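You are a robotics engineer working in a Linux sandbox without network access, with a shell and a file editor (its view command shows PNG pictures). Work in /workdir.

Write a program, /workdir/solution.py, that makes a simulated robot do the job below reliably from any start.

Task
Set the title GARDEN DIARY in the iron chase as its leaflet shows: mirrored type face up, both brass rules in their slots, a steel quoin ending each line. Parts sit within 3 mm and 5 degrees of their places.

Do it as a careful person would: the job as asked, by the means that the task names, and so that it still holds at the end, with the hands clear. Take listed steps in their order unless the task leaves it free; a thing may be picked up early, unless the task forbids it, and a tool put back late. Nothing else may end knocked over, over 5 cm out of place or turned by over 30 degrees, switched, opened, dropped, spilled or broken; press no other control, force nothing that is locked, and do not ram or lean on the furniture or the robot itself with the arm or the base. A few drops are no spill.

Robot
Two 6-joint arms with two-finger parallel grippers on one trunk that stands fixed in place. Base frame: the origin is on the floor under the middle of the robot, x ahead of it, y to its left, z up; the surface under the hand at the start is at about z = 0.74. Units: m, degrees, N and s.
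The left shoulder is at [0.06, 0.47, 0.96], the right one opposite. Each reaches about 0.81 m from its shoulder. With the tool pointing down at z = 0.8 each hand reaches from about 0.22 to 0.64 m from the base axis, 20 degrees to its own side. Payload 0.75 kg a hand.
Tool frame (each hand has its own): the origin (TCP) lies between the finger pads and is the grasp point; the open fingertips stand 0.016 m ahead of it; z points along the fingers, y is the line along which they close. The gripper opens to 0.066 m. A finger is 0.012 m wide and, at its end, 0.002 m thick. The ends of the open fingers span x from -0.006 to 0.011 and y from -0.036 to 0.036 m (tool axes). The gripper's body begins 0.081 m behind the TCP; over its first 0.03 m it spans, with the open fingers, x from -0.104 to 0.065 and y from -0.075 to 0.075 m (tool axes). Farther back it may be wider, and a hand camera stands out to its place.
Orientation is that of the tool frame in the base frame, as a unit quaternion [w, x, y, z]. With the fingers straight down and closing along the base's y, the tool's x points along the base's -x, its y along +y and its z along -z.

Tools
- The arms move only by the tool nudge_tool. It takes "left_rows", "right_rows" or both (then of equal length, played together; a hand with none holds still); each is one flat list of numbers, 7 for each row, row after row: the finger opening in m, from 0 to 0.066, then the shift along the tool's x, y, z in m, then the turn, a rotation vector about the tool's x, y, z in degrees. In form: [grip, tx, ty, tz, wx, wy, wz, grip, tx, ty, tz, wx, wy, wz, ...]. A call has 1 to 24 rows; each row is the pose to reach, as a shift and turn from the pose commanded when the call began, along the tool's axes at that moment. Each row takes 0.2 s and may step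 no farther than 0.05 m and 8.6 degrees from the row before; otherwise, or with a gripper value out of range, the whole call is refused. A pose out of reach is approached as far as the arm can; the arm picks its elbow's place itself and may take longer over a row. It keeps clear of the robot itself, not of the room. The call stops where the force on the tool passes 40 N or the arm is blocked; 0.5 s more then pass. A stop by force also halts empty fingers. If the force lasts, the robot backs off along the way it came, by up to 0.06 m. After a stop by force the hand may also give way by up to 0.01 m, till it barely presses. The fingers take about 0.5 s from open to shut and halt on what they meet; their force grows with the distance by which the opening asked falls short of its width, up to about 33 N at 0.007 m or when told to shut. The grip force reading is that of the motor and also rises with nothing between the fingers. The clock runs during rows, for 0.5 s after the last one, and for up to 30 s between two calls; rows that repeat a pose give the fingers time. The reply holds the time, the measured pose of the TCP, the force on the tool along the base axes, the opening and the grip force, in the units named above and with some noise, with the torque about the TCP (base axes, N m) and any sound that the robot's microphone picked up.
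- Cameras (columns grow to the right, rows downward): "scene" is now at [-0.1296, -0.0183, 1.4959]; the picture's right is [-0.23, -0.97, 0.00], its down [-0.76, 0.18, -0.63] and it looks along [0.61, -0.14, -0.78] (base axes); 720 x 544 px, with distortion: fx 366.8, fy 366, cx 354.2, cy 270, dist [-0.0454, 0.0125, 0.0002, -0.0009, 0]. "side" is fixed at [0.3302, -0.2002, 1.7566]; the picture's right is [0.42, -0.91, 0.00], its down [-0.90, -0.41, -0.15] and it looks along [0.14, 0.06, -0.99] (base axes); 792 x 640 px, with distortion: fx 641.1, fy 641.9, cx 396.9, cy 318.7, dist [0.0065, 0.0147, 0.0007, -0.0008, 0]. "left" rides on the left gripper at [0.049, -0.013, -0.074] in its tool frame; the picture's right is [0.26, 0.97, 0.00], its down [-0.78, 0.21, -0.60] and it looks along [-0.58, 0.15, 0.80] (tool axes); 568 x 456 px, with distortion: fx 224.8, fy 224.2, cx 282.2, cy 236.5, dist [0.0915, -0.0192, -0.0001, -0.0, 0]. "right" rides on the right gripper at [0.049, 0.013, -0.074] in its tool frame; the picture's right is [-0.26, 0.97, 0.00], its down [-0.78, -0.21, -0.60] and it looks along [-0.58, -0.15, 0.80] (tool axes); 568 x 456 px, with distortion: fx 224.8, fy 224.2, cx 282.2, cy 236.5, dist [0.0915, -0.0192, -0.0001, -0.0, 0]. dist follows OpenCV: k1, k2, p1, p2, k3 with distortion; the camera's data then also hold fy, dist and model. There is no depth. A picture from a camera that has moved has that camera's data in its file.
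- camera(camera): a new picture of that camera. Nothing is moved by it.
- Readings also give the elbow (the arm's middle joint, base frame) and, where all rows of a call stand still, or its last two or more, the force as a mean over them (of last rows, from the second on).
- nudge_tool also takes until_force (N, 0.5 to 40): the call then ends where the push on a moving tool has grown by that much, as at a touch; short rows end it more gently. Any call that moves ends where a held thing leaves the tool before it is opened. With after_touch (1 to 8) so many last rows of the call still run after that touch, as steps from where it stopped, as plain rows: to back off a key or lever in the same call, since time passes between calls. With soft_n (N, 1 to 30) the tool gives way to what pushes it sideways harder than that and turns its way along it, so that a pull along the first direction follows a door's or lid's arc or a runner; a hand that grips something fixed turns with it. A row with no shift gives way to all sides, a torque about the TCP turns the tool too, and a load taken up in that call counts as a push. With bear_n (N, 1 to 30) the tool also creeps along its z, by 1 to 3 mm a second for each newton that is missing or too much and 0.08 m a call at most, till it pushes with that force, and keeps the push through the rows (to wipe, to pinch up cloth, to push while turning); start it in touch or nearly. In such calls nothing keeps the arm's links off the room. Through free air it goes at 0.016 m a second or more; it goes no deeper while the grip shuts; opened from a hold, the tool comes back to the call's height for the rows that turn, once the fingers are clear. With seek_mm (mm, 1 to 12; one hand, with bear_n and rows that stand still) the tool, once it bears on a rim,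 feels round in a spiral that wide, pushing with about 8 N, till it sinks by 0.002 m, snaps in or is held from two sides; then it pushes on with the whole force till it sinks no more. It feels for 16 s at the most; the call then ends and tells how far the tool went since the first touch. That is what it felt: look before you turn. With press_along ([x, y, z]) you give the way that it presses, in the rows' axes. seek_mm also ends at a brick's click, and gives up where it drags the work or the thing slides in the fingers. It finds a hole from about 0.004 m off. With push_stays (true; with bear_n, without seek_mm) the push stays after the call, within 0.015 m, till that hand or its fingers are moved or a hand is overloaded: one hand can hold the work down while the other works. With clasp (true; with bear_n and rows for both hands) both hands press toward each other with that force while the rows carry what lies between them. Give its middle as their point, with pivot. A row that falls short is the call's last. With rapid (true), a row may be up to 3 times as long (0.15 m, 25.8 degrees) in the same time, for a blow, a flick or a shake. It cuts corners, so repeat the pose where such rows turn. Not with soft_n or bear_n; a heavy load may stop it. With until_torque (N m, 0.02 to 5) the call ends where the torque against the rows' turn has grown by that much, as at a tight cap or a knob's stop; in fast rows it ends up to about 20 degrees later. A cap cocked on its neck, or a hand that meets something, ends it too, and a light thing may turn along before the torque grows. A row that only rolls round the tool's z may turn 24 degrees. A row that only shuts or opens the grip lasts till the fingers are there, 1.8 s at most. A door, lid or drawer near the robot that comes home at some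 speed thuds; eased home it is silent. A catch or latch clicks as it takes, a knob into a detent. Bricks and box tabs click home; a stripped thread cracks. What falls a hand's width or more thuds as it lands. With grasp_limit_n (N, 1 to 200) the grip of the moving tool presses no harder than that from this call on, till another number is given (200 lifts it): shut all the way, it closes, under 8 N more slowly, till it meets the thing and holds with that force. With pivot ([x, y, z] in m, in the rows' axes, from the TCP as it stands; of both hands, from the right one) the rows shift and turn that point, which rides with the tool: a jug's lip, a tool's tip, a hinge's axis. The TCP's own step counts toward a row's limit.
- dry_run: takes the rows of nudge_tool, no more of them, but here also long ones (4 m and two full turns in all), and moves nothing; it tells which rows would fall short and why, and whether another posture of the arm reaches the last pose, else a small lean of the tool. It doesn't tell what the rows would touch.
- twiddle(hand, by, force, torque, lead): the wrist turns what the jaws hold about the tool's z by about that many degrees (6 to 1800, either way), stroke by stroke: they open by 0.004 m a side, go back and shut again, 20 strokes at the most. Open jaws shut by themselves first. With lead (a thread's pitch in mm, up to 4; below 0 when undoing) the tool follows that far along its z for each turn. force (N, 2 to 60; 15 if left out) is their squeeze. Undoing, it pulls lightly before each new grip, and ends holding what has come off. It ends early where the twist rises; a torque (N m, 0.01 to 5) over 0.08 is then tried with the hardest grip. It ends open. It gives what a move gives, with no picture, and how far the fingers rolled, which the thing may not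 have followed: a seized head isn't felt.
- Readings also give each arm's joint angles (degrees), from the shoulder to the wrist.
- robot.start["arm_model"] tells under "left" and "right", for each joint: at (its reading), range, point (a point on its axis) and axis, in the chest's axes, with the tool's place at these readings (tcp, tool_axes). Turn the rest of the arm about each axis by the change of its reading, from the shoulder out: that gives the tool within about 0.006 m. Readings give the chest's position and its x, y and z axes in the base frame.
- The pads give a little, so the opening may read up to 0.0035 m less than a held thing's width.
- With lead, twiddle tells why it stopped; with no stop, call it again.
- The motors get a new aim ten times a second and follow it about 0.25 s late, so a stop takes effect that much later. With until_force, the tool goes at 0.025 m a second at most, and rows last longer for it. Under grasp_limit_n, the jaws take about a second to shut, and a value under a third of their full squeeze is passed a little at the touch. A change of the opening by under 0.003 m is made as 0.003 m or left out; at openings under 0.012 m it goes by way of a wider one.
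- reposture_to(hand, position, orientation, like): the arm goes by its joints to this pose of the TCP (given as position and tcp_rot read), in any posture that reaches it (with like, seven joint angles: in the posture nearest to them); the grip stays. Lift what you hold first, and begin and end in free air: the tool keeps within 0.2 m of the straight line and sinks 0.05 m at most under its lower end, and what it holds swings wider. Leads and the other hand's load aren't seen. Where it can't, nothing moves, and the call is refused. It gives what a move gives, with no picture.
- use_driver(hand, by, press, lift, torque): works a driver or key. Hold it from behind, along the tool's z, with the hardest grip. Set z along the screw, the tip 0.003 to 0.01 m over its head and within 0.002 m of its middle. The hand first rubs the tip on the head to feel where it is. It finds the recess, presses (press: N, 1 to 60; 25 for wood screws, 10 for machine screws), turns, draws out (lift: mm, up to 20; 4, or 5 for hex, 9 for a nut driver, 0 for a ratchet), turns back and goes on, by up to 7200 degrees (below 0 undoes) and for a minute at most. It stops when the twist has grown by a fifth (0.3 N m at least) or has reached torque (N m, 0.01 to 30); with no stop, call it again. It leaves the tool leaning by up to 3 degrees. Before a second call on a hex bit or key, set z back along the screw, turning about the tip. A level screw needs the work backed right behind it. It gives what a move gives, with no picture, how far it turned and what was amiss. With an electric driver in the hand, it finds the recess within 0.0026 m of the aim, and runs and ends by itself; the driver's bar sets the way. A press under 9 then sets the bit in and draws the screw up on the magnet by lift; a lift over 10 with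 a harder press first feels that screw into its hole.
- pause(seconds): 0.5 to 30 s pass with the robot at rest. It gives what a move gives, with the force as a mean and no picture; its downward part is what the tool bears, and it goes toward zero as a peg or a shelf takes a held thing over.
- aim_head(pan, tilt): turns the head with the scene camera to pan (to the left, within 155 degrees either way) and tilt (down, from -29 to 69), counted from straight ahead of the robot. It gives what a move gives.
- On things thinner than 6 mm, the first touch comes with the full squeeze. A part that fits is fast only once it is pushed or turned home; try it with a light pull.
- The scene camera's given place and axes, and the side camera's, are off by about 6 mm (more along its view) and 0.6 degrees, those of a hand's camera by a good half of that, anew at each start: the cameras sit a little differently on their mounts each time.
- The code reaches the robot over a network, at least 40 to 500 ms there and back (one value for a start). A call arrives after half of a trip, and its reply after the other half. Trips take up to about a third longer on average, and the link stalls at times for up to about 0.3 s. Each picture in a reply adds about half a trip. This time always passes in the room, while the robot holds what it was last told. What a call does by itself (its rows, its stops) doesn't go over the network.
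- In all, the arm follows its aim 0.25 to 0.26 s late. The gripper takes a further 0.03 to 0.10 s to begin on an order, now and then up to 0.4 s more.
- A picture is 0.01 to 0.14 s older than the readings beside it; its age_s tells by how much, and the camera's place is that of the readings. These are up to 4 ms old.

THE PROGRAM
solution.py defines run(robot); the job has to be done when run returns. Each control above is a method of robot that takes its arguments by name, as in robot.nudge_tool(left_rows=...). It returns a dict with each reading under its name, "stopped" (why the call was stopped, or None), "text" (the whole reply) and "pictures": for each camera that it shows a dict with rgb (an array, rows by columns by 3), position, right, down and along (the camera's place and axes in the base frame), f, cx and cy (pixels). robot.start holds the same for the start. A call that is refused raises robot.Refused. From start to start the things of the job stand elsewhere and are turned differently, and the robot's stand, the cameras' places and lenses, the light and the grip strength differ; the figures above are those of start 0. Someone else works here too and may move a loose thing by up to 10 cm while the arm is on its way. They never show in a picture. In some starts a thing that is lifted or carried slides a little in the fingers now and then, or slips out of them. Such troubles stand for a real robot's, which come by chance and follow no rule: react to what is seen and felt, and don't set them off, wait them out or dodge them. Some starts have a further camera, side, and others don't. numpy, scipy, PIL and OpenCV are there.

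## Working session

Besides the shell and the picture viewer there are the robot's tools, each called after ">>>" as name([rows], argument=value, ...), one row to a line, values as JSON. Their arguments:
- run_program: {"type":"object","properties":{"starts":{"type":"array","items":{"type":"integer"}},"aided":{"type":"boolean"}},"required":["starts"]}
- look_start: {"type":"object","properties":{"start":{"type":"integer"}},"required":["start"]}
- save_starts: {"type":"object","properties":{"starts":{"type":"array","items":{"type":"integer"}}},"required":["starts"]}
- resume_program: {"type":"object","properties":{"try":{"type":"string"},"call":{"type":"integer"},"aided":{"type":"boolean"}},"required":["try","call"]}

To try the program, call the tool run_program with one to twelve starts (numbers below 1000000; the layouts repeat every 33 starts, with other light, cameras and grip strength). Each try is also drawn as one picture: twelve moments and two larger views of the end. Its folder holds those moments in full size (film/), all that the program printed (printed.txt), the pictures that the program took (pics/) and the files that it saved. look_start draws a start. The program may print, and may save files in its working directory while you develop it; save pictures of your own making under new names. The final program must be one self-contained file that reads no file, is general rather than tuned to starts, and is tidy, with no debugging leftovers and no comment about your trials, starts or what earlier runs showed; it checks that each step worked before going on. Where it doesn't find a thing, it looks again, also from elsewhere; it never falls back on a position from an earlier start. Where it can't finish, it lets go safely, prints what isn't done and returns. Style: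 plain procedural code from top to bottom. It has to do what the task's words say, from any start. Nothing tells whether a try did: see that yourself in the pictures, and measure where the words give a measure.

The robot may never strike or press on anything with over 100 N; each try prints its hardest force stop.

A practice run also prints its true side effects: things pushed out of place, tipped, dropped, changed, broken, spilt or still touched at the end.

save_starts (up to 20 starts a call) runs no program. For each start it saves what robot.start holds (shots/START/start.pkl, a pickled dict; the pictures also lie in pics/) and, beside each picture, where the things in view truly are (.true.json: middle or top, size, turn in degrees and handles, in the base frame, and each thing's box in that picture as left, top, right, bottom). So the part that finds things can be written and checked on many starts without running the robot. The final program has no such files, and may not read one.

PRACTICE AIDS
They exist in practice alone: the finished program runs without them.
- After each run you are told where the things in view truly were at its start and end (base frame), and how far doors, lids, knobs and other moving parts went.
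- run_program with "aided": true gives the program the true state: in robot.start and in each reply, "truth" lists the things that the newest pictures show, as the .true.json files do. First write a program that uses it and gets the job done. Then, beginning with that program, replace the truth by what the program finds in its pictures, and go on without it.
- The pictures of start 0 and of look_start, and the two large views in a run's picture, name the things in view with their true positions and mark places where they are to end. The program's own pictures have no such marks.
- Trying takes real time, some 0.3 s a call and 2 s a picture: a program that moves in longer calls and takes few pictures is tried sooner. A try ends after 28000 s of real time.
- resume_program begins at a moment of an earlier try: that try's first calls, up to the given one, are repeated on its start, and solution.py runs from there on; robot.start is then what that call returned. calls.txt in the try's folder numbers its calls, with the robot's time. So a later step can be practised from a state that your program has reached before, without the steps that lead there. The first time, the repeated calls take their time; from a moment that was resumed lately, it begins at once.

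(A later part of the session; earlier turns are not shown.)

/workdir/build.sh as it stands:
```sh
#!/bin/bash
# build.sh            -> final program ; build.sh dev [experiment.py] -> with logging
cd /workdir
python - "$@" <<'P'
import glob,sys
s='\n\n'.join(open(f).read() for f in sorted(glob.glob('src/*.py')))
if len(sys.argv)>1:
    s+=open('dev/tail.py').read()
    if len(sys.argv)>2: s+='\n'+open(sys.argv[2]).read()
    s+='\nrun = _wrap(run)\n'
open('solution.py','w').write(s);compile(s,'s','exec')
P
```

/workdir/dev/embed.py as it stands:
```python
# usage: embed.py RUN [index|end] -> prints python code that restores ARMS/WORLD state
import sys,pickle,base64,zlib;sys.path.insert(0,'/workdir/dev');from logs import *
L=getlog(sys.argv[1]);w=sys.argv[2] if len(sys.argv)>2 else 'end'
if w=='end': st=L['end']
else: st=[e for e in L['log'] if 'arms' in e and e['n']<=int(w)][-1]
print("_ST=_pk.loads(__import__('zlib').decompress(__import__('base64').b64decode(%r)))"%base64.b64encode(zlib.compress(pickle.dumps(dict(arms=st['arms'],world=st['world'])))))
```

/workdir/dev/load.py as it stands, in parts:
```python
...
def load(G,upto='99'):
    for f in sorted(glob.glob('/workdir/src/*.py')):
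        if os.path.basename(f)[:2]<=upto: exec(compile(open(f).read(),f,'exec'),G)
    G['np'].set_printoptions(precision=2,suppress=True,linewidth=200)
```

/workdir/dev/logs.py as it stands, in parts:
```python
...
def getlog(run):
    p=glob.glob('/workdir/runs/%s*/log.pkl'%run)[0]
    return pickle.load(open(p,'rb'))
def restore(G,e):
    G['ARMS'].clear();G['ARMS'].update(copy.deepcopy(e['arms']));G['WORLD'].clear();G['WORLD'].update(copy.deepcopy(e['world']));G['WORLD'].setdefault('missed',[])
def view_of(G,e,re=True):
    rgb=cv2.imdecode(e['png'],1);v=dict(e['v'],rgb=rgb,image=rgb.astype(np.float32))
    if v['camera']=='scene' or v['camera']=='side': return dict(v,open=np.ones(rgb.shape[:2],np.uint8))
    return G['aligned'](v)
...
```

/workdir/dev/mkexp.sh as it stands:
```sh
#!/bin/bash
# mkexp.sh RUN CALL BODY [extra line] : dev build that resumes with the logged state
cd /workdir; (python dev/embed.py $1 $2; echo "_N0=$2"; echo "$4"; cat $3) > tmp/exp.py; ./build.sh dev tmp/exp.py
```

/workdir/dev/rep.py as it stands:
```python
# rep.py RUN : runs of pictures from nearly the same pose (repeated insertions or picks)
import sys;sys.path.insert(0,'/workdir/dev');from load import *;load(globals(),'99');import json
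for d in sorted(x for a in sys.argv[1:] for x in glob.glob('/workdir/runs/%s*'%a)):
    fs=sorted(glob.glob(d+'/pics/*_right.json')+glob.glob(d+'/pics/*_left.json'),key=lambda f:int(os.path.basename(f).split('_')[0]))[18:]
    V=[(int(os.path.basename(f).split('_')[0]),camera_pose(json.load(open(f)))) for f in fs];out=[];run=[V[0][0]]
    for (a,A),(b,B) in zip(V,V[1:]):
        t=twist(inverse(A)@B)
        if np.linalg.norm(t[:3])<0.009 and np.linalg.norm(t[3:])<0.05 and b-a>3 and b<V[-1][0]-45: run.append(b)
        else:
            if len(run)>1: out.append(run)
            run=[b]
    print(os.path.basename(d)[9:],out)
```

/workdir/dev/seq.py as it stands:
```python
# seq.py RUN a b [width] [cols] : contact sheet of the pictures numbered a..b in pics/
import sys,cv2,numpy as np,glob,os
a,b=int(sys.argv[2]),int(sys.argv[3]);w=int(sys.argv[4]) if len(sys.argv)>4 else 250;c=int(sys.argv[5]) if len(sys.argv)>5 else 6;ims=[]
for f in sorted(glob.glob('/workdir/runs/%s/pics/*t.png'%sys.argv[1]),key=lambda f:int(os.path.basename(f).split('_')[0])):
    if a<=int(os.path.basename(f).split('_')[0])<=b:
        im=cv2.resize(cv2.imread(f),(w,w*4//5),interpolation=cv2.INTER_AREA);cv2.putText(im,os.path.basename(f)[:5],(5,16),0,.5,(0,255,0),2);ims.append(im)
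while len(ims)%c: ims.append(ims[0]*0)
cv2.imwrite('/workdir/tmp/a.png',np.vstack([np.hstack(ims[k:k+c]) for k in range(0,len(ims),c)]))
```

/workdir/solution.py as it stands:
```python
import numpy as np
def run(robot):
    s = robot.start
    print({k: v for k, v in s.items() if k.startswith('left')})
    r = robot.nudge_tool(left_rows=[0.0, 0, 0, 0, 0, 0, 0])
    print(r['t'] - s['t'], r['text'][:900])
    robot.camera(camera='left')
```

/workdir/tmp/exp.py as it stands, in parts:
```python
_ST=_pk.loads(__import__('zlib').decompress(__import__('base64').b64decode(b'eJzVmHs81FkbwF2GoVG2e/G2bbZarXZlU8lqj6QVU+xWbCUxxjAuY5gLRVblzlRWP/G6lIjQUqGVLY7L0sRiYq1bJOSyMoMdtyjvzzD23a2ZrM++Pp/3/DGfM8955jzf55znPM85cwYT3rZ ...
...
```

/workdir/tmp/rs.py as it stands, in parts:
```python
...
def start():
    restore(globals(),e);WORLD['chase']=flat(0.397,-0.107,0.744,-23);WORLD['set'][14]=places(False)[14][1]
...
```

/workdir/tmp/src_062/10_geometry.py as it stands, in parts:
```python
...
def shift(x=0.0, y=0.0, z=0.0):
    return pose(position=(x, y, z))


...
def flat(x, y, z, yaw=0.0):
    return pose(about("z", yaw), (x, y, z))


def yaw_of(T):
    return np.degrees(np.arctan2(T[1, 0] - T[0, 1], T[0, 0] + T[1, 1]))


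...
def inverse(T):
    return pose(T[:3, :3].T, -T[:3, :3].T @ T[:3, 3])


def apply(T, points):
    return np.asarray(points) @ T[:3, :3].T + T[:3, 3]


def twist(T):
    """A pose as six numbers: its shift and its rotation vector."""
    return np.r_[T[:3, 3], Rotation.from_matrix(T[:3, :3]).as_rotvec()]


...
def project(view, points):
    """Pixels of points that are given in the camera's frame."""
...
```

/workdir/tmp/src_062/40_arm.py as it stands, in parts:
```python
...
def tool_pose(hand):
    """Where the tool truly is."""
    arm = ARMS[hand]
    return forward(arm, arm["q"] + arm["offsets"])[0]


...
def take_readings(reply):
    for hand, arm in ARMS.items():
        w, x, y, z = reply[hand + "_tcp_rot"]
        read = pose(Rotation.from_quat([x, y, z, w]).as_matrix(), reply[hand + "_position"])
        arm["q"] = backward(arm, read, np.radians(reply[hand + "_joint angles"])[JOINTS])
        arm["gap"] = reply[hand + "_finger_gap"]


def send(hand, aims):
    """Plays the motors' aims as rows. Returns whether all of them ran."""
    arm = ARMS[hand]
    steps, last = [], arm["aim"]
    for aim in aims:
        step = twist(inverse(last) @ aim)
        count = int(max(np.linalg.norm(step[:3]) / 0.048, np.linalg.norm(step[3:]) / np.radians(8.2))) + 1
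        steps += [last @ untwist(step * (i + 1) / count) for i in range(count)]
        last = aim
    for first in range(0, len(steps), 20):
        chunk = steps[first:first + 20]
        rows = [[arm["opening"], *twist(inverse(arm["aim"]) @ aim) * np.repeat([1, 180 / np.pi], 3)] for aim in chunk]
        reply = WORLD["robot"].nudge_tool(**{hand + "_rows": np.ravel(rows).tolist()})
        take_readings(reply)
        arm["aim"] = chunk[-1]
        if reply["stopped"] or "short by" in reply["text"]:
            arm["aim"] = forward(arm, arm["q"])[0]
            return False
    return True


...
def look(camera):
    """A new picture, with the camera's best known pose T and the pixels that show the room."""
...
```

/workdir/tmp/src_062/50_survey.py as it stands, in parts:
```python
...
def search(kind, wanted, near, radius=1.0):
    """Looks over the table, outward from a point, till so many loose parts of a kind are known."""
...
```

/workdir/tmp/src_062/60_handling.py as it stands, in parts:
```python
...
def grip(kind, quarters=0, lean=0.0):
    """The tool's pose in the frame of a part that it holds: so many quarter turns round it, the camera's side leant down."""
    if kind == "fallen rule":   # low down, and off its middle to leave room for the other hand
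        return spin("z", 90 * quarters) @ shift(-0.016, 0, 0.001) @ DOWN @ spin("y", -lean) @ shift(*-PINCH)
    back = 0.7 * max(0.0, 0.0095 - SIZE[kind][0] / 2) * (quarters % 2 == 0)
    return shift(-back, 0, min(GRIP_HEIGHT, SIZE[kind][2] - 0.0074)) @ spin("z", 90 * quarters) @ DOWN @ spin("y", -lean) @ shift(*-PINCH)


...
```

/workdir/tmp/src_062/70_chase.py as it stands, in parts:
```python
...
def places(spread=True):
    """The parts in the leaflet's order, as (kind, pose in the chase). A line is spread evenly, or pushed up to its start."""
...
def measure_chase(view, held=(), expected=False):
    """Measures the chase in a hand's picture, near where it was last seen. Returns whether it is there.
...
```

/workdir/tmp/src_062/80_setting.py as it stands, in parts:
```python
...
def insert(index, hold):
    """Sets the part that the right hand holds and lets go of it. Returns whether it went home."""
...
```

View /workdir/tmp/a.png

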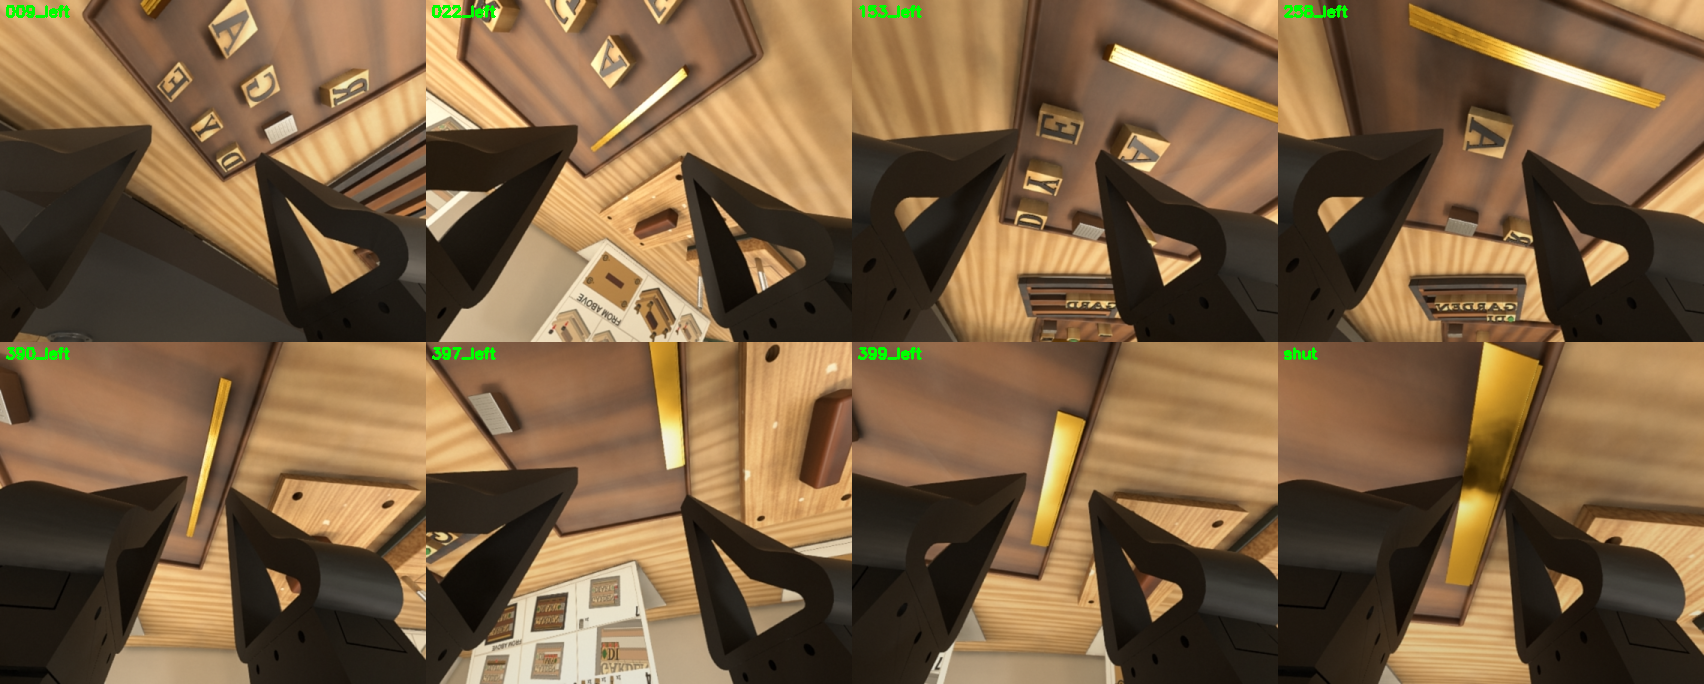

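View /workdir/tmp/b.png

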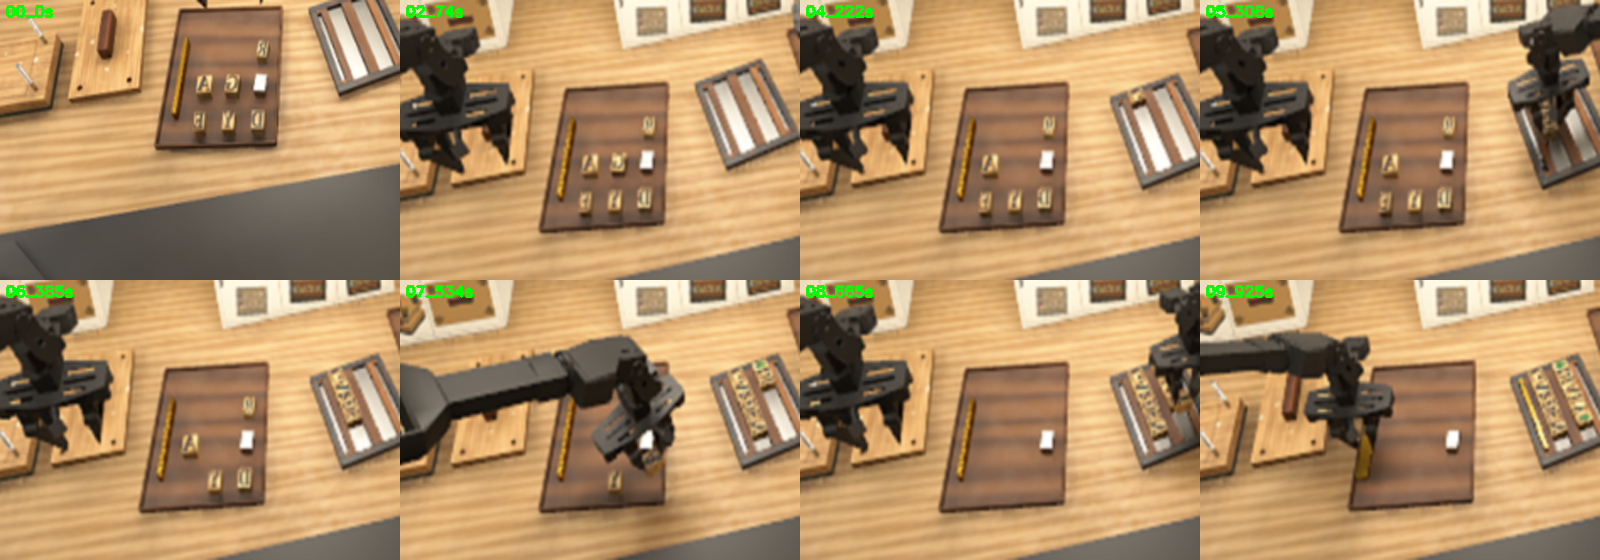

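```bash
cd /workdir && export OPENBLAS_NUM_THREADS=1 && ls runs/062_start459/pics | grep png | awk -F_ '$1>340' | sed 's/.png//;s/_right/r/;s/_left/l/' | tr '\n' ' '; python dev/rep.py 062; python dev/seq.py 062_start459 395 560 266 6
```

```text
1000r 1002r 1005l 1007l 1010r 1012r 1015r 1019l 1021l 1024r 1026r 1028r 1031r 1035l 1037l 1039l 1041l 1044r 1047l 1049l 1052r 1054r 1057l 1059l 1062r 1064r 1067l 1069l 1072r 1074r 1078l 1080l 1082l 1084l 1086l 1088l 344r 351r 354r 360r 374r 377l 388r 393r 403r 413r 415r 417r 423r 425r 432r 435r 448r 453r 455r 460r 465r 471r 477r 484r 496r 498r 503r 505r 511r 516r 523r 528r 533r 542r 544r 550r 552r 559r 561r 563r 565r 567r 569r 571r 573r 575r 577r 579r 581r 583r 585r 588r 590r 592r 594r 596r 598r 600r 602r 604r 606r 612r 619r 627r 629r 632r 634r 636r 638r 640r 642r 644r 646r 648r 650r 654l 657r 660l 663r 665r 667r 669r 671r 673r 675r 677r 679r 683l 686r 689l 692r 694r 696r 698r 701r 703r 706r 716r 718r 721r 723r 725r 727r 729r 731r 733r 735r 737r 740l 742l 746r 748r 750r 752r 754r 756r 758r 760r 762r 764r 767l 769l 772r 774r 776r 778r 781r 783r 786r 788r 791r 798r 800r 803r 805r 807r 809r 811r 813r 815r 818r 820r 823l 825l 828r 830r 832r 834r 836r 838r 840r 842r 844r 846r 849l 851l 854r 857r 859r 861r 863r 865r 868r 870r 873r 880r 882r 885r 887r 889r 891r 893r 895r 897r 900r 902r 905l 907l 910r 912r 914r 916r 918r 920r 922r 924r 926r 928r 931l 933l 936r 938r 941r 943r 945r 947r 950r 952r 955r 964r 966r 969r 971r 973r 975r 977r 979r 982l 984l 988r 990r 992r 995l 997l 448 []
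449 []
450 [[109, 115, 121, 130, 135, 141]]
451 [[277, 284]]
452 []
453 []
454 []
455 []
456 []
457 []
458 [[84, 91], [399, 405, 412, 418, 424, 430, 437, 444, 450, 457, 463, 469, 476, 483, 491, 498, 505, 511, 517, 523, 530, 539]]
459 [[393, 403], [455, 460, 465, 471, 477, 484], [505, 511, 516, 523, 528, 533], [606, 612, 619]]
```

View /workdir/tmp/a.png

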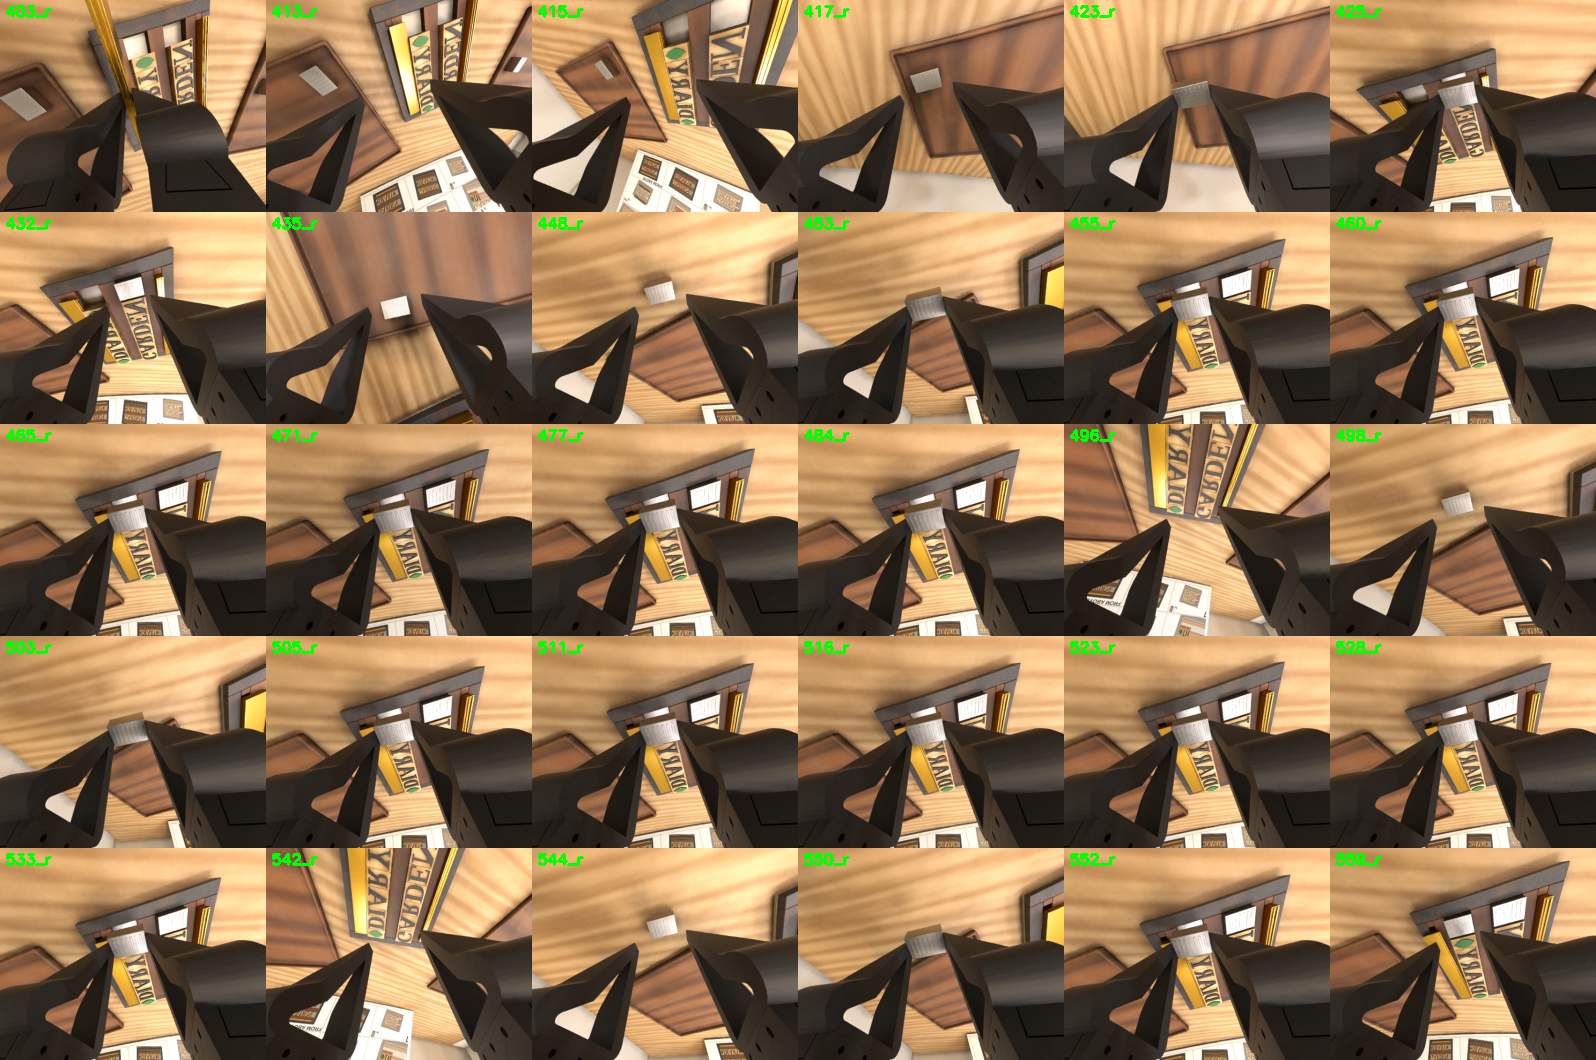

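```bash
cd /workdir && python - <<'P'
import cv2,numpy as np
d='runs/062_start459/pics/'
ims=[]
for n in ('393','403','413','415','496','612'):
    im=cv2.imread(d+n+'_right.png');cv2.putText(im,n,(5,16),0,.5,(0,255,0),2);ims.append(im)
cv2.imwrite('tmp/a.png',np.vstack([np.hstack(ims[:3]),np.hstack(ims[3:])]))
P
sed -n '335,385p' runs/062_start459/calls.txt | tr '\n' ';' | sed 's/nudge_tool/n/g'
```

```text
335 764.4 s n;336 764.6 s camera;337 766.0 s n;338 768.1 s n;339 769.2 s n;340 774.0 s n;341 775.8 s n;342 777.2 s n;343 778.5 s n;344 782.6 s n;345 786.9 s n;346 787.1 s camera;347 788.6 s n;348 790.7 s n;349 791.8 s n;350 795.9 s n;351 796.1 s camera;352 798.5 s n;353 800.7 s n;354 805.5 s n;355 810.1 s n;356 814.9 s n;357 819.6 s n;358 820.5 s n;359 823.2 s n;360 823.4 s camera;361 825.9 s n;362 830.7 s n;363 835.4 s n;364 840.1 s n;365 844.8 s n;366 845.7 s n;367 846.6 s n;368 848.3 s n;369 850.6 s n;370 850.8 s camera;371 854.5 s n;372 854.7 s camera;373 859.0 s n;374 859.2 s camera;375 860.6 s n;376 862.7 s n;377 863.9 s n;378 865.2 s n;379 865.4 s camera;380 869.4 s n;381 869.6 s camera;382 872.1 s n;383 874.2 s n;384 878.9 s n;385 881.2 s n;
```

View /workdir/tmp/a.png

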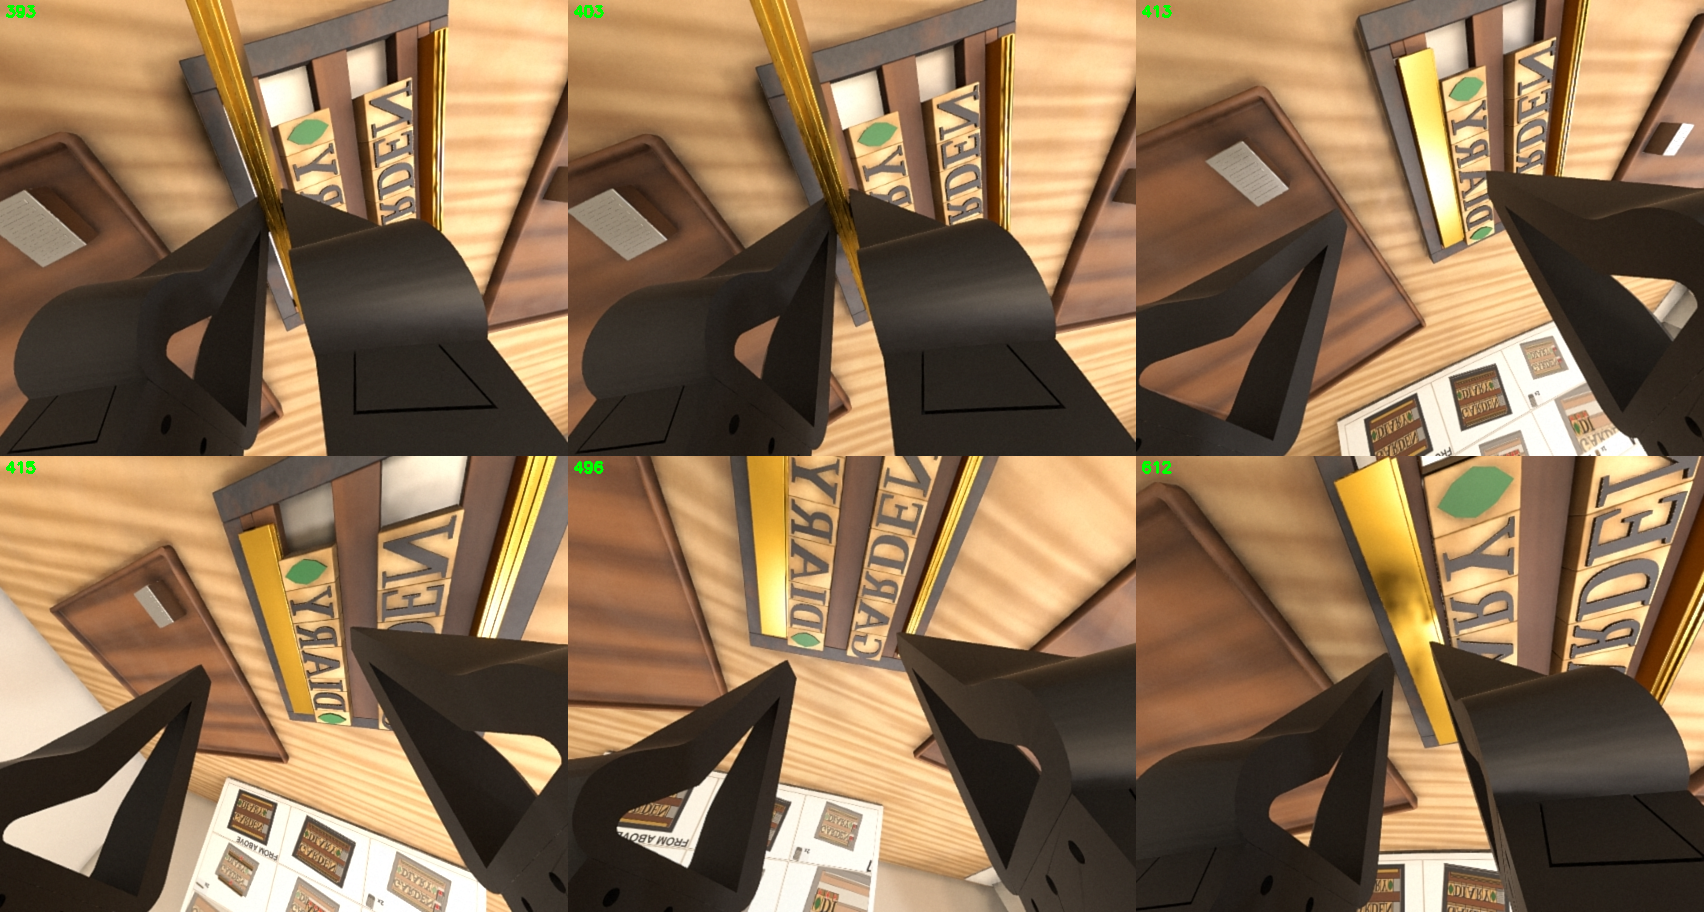

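```bash
cd /workdir
./build.sh dev
```

```text
(no output)
```

>>> run_program(starts=[458,459,450])

```text
start 458: the program ran to its end; ended at 1126 s after 511 calls; force stops 0; side effects: none; picture: runs/064_start458/film.png
truly, at the start (base frame, m): iron chase middle [0.464, -0.147, 0.748], turned 11.0 degrees; letter g type middle [0.4, 0.114, 0.756], turned -102.0 degrees; letter a type middle [0.466, -0.32, 0.756], turned -95.0 degrees; letter r type middle [0.46, 0.052, 0.756], turned -104.0 degrees; letter d type middle [0.535, -0.373, 0.756], turned -84.0 degrees; letter e type middle [0.339, 0.177, 0.756], turned -94.0 degrees; letter n type middle [0.399, -0.375, 0.756], turned -90.0 degrees; leaf ornament middle [0.399, -0.429, 0.756], turned -96.0 degrees; letter d type middle [0.325, 0.07, 0.756], turned -98.0 degrees; letter i type middle [0.534, -0.319, 0.756], turned -85.0 degrees; letter a type middle [0.407, 0.168, 0.756], turned -96.0 degrees; letter r type middle [0.467, -0.428, 0.756], turned -91.0 degrees; letter y type middle [0.332, 0.123, 0.756], turned -98.0 degrees; leaf ornament middle [0.467, -0.374, 0.756], turned -91.0 degrees; brass rule middle [0.49, -0.478, 0.756], turned 1.0 degrees; steel quoin middle [0.392, 0.061, 0.755], turned -102.0 degrees
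truly, at the end (base frame, m): iron chase middle [0.425, -0.182, 0.748], turned 13.0 degrees; letter g type middle [0.488, -0.14, 0.758], turned 13.0 degrees; letter a type middle [0.462, -0.146, 0.758], turned 13.0 degrees; letter r type middle [0.423, -0.211, 0.758], turned 13.0 degrees; letter d type middle [0.418, -0.156, 0.758], turned 13.0 degrees; letter e type middle [0.398, -0.161, 0.758], turned 13.0 degrees; letter n type middle [0.374, -0.166, 0.758], turned 12.0 degrees; leaf ornament middle [0.503, -0.193, 0.758], turned 13.0 degrees; letter d type middle [0.484, -0.197, 0.758], turned 13.0 degrees; letter i type middle [0.466, -0.201, 0.758], turned 13.0 degrees; letter a type middle [0.446, -0.206, 0.758], turned 13.0 degrees; letter r type middle [0.439, -0.151, 0.758], turned 13.0 degrees; letter y type middle [0.402, -0.215, 0.758], turned 13.0 degrees; leaf ornament middle [0.383, -0.22, 0.758], turned 13.0 degrees; brass rule middle [0.412, -0.121, 0.758], turned -168.0 degrees; steel quoin middle [0.363, -0.224, 0.757], turned 13.0 degrees
All parts are set.
calls 511 pics 114 real 911 cpu 129

start 459: the program ran to its end; ended at 1005 s after 476 calls; force stops 0; side effects: none; picture: runs/064_start459/film.png
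truly, at the start (base frame, m): iron chase middle [0.504, -0.097, 0.748], turned 15.0 degrees; letter g type middle [0.447, 0.122, 0.756], turned -98.0 degrees; letter a type middle [0.491, -0.319, 0.756], turned -75.0 degrees; letter r type middle [0.511, 0.064, 0.756], turned -100.0 degrees; letter d type middle [0.573, -0.346, 0.756], turned -64.0 degrees; letter e type middle [0.382, 0.181, 0.756], turned -90.0 degrees; letter n type middle [0.446, -0.394, 0.756], turned -70.0 degrees; leaf ornament middle [0.465, -0.444, 0.756], turned -76.0 degrees; letter d type middle [0.376, 0.073, 0.756], turned -94.0 degrees; letter i type middle [0.554, -0.295, 0.756], turned -65.0 degrees; letter a type middle [0.45, 0.176, 0.756], turned -92.0 degrees; letter r type middle [0.529, -0.42, 0.756], turned -71.0 degrees; letter y type middle [0.379, 0.127, 0.756], turned -94.0 degrees; leaf ornament middle [0.51, -0.37, 0.756], turned -71.0 degrees; brass rule middle [0.567, -0.459, 0.756], turned 21.0 degrees; steel quoin middle [0.443, 0.069, 0.755], turned -98.0 degrees
truly, at the end (base frame, m): iron chase middle [0.417, -0.161, 0.748], turned 14.0 degrees; letter g type middle [0.478, -0.117, 0.758], turned 14.0 degrees; letter a type middle [0.453, -0.123, 0.758], turned 14.0 degrees; letter r type middle [0.415, -0.189, 0.758], turned 14.0 degrees; letter d type middle [0.409, -0.134, 0.758], turned 14.0 degrees; letter e type middle [0.389, -0.139, 0.758], turned 14.0 degrees; letter n type middle [0.366, -0.145, 0.758], turned 14.0 degrees; leaf ornament middle [0.495, -0.169, 0.758], turned 14.0 degrees; letter d type middle [0.475, -0.174, 0.758], turned 14.0 degrees; letter i type middle [0.458, -0.179, 0.758], turned 14.0 degrees; letter a type middle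 [0.438, -0.183, 0.758], turned 14.0 degrees; letter r type middle [0.43, -0.129, 0.758], turned 14.0 degrees; letter y type middle [0.393, -0.195, 0.758], turned 14.0 degrees; leaf ornament middle [0.374, -0.199, 0.758], turned 14.0 degrees; brass rule middle [0.402, -0.1, 0.758], turned -166.0 degrees; steel quoin middle [0.355, -0.204, 0.757], turned 14.0 degrees
All parts are set.
calls 476 pics 104 real 820 cpu 94

start 450: the program ran to its end; ended at 1193 s after 535 calls; force stops 0; side effects: none; picture: runs/064_start450/film.png
truly, at the start (base frame, m): iron chase middle [0.516, -0.145, 0.748], turned -93.0 degrees; letter g type middle [0.437, 0.105, 0.756], turned -110.0 degrees; letter a type middle [0.519, -0.357, 0.756], turned -102.0 degrees; letter r type middle [0.488, 0.035, 0.756], turned -112.0 degrees; letter d type middle [0.581, -0.418, 0.756], turned -91.0 degrees; letter e type middle [0.386, 0.175, 0.756], turned -102.0 degrees; letter n type middle [0.445, -0.403, 0.756], turned -97.0 degrees; leaf ornament middle [0.439, -0.456, 0.756], turned -103.0 degrees; letter d type middle [0.357, 0.071, 0.756], turned -106.0 degrees; letter i type middle [0.586, -0.364, 0.756], turned -92.0 degrees; letter a type middle [0.451, 0.157, 0.756], turned -104.0 degrees; letter r type middle [0.507, -0.464, 0.756], turned -98.0 degrees; letter y type middle [0.371, 0.123, 0.756], turned -105.0 degrees; leaf ornament middle [0.513, -0.41, 0.756], turned -98.0 degrees; brass rule middle [0.523, -0.516, 0.756], turned -6.0 degrees; steel quoin middle [0.423, 0.053, 0.755], turned -109.0 degrees
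truly, at the end (base frame, m): iron chase middle [0.435, -0.187, 0.748], turned -97.0 degrees; letter g type middle [0.454, -0.26, 0.758], turned -97.0 degrees; letter a type middle [0.457, -0.234, 0.758], turned -97.0 degrees; letter r type middle [0.409, -0.175, 0.758], turned -97.0 degrees; letter d type middle [0.463, -0.189, 0.758], turned -97.0 degrees; letter e type middle [0.466, -0.169, 0.758], turned -97.0 degrees; letter n type middle [0.468, -0.144, 0.758], turned -97.0 degrees; leaf ornament middle [0.398, -0.256, 0.758], turned -97.0 degrees; letter d type middle [0.401, -0.237, 0.758], turned -97.0 degrees; letter i type middle [0.404, -0.219, 0.758], turned -97.0 degrees; letter a type middle [0.406, -0.199, 0.758], turned -97.0 degrees; letter r type middle [0.46, -0.211, 0.758], turned -97.0 degrees; letter y type middle [0.413, -0.152, 0.758], turned -98.0 degrees; leaf ornament middle [0.415, -0.132, 0.758], turned -98.0 degrees; brass rule middle [0.498, -0.195, 0.758], turned -98.0 degrees; steel quoin middle [0.418, -0.113, 0.757], turned -97.0 degrees
All parts are set.
calls 535 pics 118 real 958 cpu 124
```

```bash
cd /workdir && export OPENBLAS_NUM_THREADS=1 && python tmp/ri.py 064; python dev/sum.py 064
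cat > tmp/peek_body.py <<'P'
def run(robot):
    ARMS.update(_ST['arms']); WORLD.update(_ST['world']); WORLD.update(robot=robot)
    take_readings(robot.start)
    print({k: v for k, v in robot.start.items() if k.startswith('right') and ('gap' in k or 'force' in k)})
    print(tool_pose('right'))
    look('right'); look('scene')
    try: look('side')
    except Exception as e: print('no side')
P
python - <<'P'
import sys;sys.path.insert(0,'/workdir/dev');from logs import *
L=getlog('064_start459')['log'];print([(e['n'],e['a'][0]) for e in L if e['k']=='in' and e['name']=='set_part'])
L=getlog('064_start458')['log'];print([(e['n'],e['a'][0]) for e in L if e['k']=='in' and e['name']=='set_part'])
P
dev/mkexp.sh 064_start459 340 tmp/peek_body.py
```

```text
064 450 yaw -98 [13@391 u-0.2 z-1.7 p-0.2 r52] seen u0.2 z-2.8 p1.0; [14@419 u0.0 z-1.5 p-0.2 r43] seen u-0.4 z-2.6 p0.2;
064 458 yaw  13 [13@355 u-1.1 z-3.1 p0.3 r50] seen u-0.6 z-2.8 p1.6; [14@388 u0.0 z-2.5 p0.4 r45] seen u-0.7 z-1.8 p0.2;
064 459 yaw  14 [13@328 u-1.2 z-2.9 p0.1 r51] seen u-0.9 z-1.7 p1.5; [14@357 u-1.0 z-1.9 p0.1 r45] seen u0.0 z-2.3 p-0.4;
064_start450 54 fc(524,-144); 67 fc(443,-185); 294 ins9 x6 False; 300 fc(443,-185); 512 mend12; 519 mend11; 528 mend5
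064_start458 53 fc(467,-145); 65 fc(430,-180); 196 unsettled; 196 nopick D; 415 unsettled; 415 nopick quoin; 448 ins16 x2 True; 490 mend12; 497 mend11; 504 mend5
064_start459 38 fc(506,-99); 52 fc(418,-163); 383 ins15 x2 True; 454 mend12; 461 mend11; 469 mend5
[(52, 0), (84, 1), (98, 2), (114, 3), (128, 4), (155, 5), (168, 6), (182, 7), (207, 8), (220, 9), (248, 10), (274, 11), (297, 12), (312, 13), (332, 14), (361, 15), (384, 16)]
[(65, 0), (90, 1), (106, 2), (119, 3), (134, 4), (160, 5), (175, 6), (192, 7), (220, 8), (236, 9), (265, 10), (292, 11), (315, 12), (331, 13), (359, 14), (392, 15), (407, 16)]
```

>>> resume_program(try="062_start459", call=366)

```text
start 459: the program ran to its end; ended at 847 s after 3 calls; force stops 0; side effects: rule is still touched; picture: runs/065_start459/film.png
truly, at the start (base frame, m): iron chase middle [0.504, -0.097, 0.748], turned 15.0 degrees; letter g type middle [0.447, 0.122, 0.756], turned -98.0 degrees; letter a type middle [0.491, -0.319, 0.756], turned -75.0 degrees; letter r type middle [0.511, 0.064, 0.756], turned -100.0 degrees; letter d type middle [0.573, -0.346, 0.756], turned -64.0 degrees; letter e type middle [0.382, 0.181, 0.756], turned -90.0 degrees; letter n type middle [0.446, -0.394, 0.756], turned -70.0 degrees; leaf ornament middle [0.465, -0.444, 0.756], turned -76.0 degrees; letter d type middle [0.376, 0.073, 0.756], turned -94.0 degrees; letter i type middle [0.554, -0.295, 0.756], turned -65.0 degrees; letter a type middle [0.45, 0.176, 0.756], turned -92.0 degrees; letter r type middle [0.529, -0.42, 0.756], turned -71.0 degrees; letter y type middle [0.379, 0.127, 0.756], turned -94.0 degrees; leaf ornament middle [0.51, -0.37, 0.756], turned -71.0 degrees; brass rule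 middle [0.567, -0.459, 0.756], turned 21.0 degrees; steel quoin middle [0.443, 0.069, 0.755], turned -98.0 degrees
truly, at the end (base frame, m): iron chase middle [0.426, -0.166, 0.748], turned 15.0 degrees; letter g type middle [0.487, -0.122, 0.758], turned 14.0 degrees; letter a type middle [0.461, -0.128, 0.758], turned 14.0 degrees; letter r type middle [0.424, -0.194, 0.758], turned 15.0 degrees; letter d type middle [0.418, -0.14, 0.758], turned 14.0 degrees; letter e type middle [0.397, -0.145, 0.758], turned 14.0 degrees; letter n type middle [0.376, -0.15, 0.758], turned 14.0 degrees; leaf ornament middle [0.504, -0.174, 0.758], turned 15.0 degrees; letter d type middle [0.484, -0.179, 0.758], turned 15.0 degrees; letter i type middle [0.467, -0.183, 0.758], turned 15.0 degrees; letter a type middle [0.447, -0.188, 0.758], turned 15.0 degrees; letter r type middle [0.438, -0.134, 0.758], turned 14.0 degrees; letter y type middle [0.404, -0.2, 0.758], turned 15.0 degrees; leaf ornament middle [0.386, -0.204, 0.758], turned 15.0 degrees; brass rule middle [0.41, -0.105, 0.758], turned -165.0 degrees; steel quoin middle [0.444, 0.069, 0.755], turned -98.0 degrees
{'right_force': [7.2, 4.3, -2.7], 'right_mean force': [6.94, 3.96, -2.45], 'right_finger_gap': 0.0076, 'right_gripper_force': 22.6}
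[[-0.97 -0.25  0.    0.45]
 [-0.25  0.97  0.   -0.23]
 [-0.   -0.   -1.    0.78]
 [ 0.    0.    0.    1.  ]]
calls 343 pics 3 real 3 cpu 0
```

```bash
cd /workdir && export OPENBLAS_NUM_THREADS=1 && cat > tmp/pk.py <<'P'
import sys;sys.path.insert(0,'/workdir/dev');from load import *;load(globals(),'99');from logs import *
L=getlog(sys.argv[1]);V=[e for e in L['log'] if e['k']=='view'];restore(globals(),V[0])
C=flat(.426,-.166,TABLE,14.7);v=view_of(globals(),V[0])
WORLD['chase']=C@shift(z=0.002);print(measure_chase(v,expected=True),WORLD['chase'][:3,3]*1000,yaw_of(WORLD['chase']))
T=inverse(WORLD['chase']@places()[14][1])@tool_pose('right')@inverse(grip('rule'));print('rule by plain grip',twist(T)*np.repeat([1000,57.3],3))
ims=[cv2.resize(cv2.imdecode(e['png'],1)[...,::-1],None,fx=1,fy=1) for e in V]
o=[cv2.resize(ims[0],(710,570))]
for e,im in zip(V[1:],ims[1:]):
    w=view_of(globals(),e);p=project(w,apply(inverse(w['T']),np.array([[.43,-.21,.76]])))[0].astype(int);r=45 if e['v']['camera']=='scene' else 90
    o.append(cv2.resize(im[p[1]-r:p[1]+r,p[0]-r:p[0]+r],(570,570),interpolation=cv2.INTER_CUBIC))
cv2.imwrite('/workdir/tmp/a.png',np.hstack(o))
P
python tmp/pk.py 065
```

```text
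True [ 426.68 -168.66  740.89] 14.419060896559591
rule by plain grip [ 3.05 -2.95  4.04 -0.05  0.01 -0.06]
```

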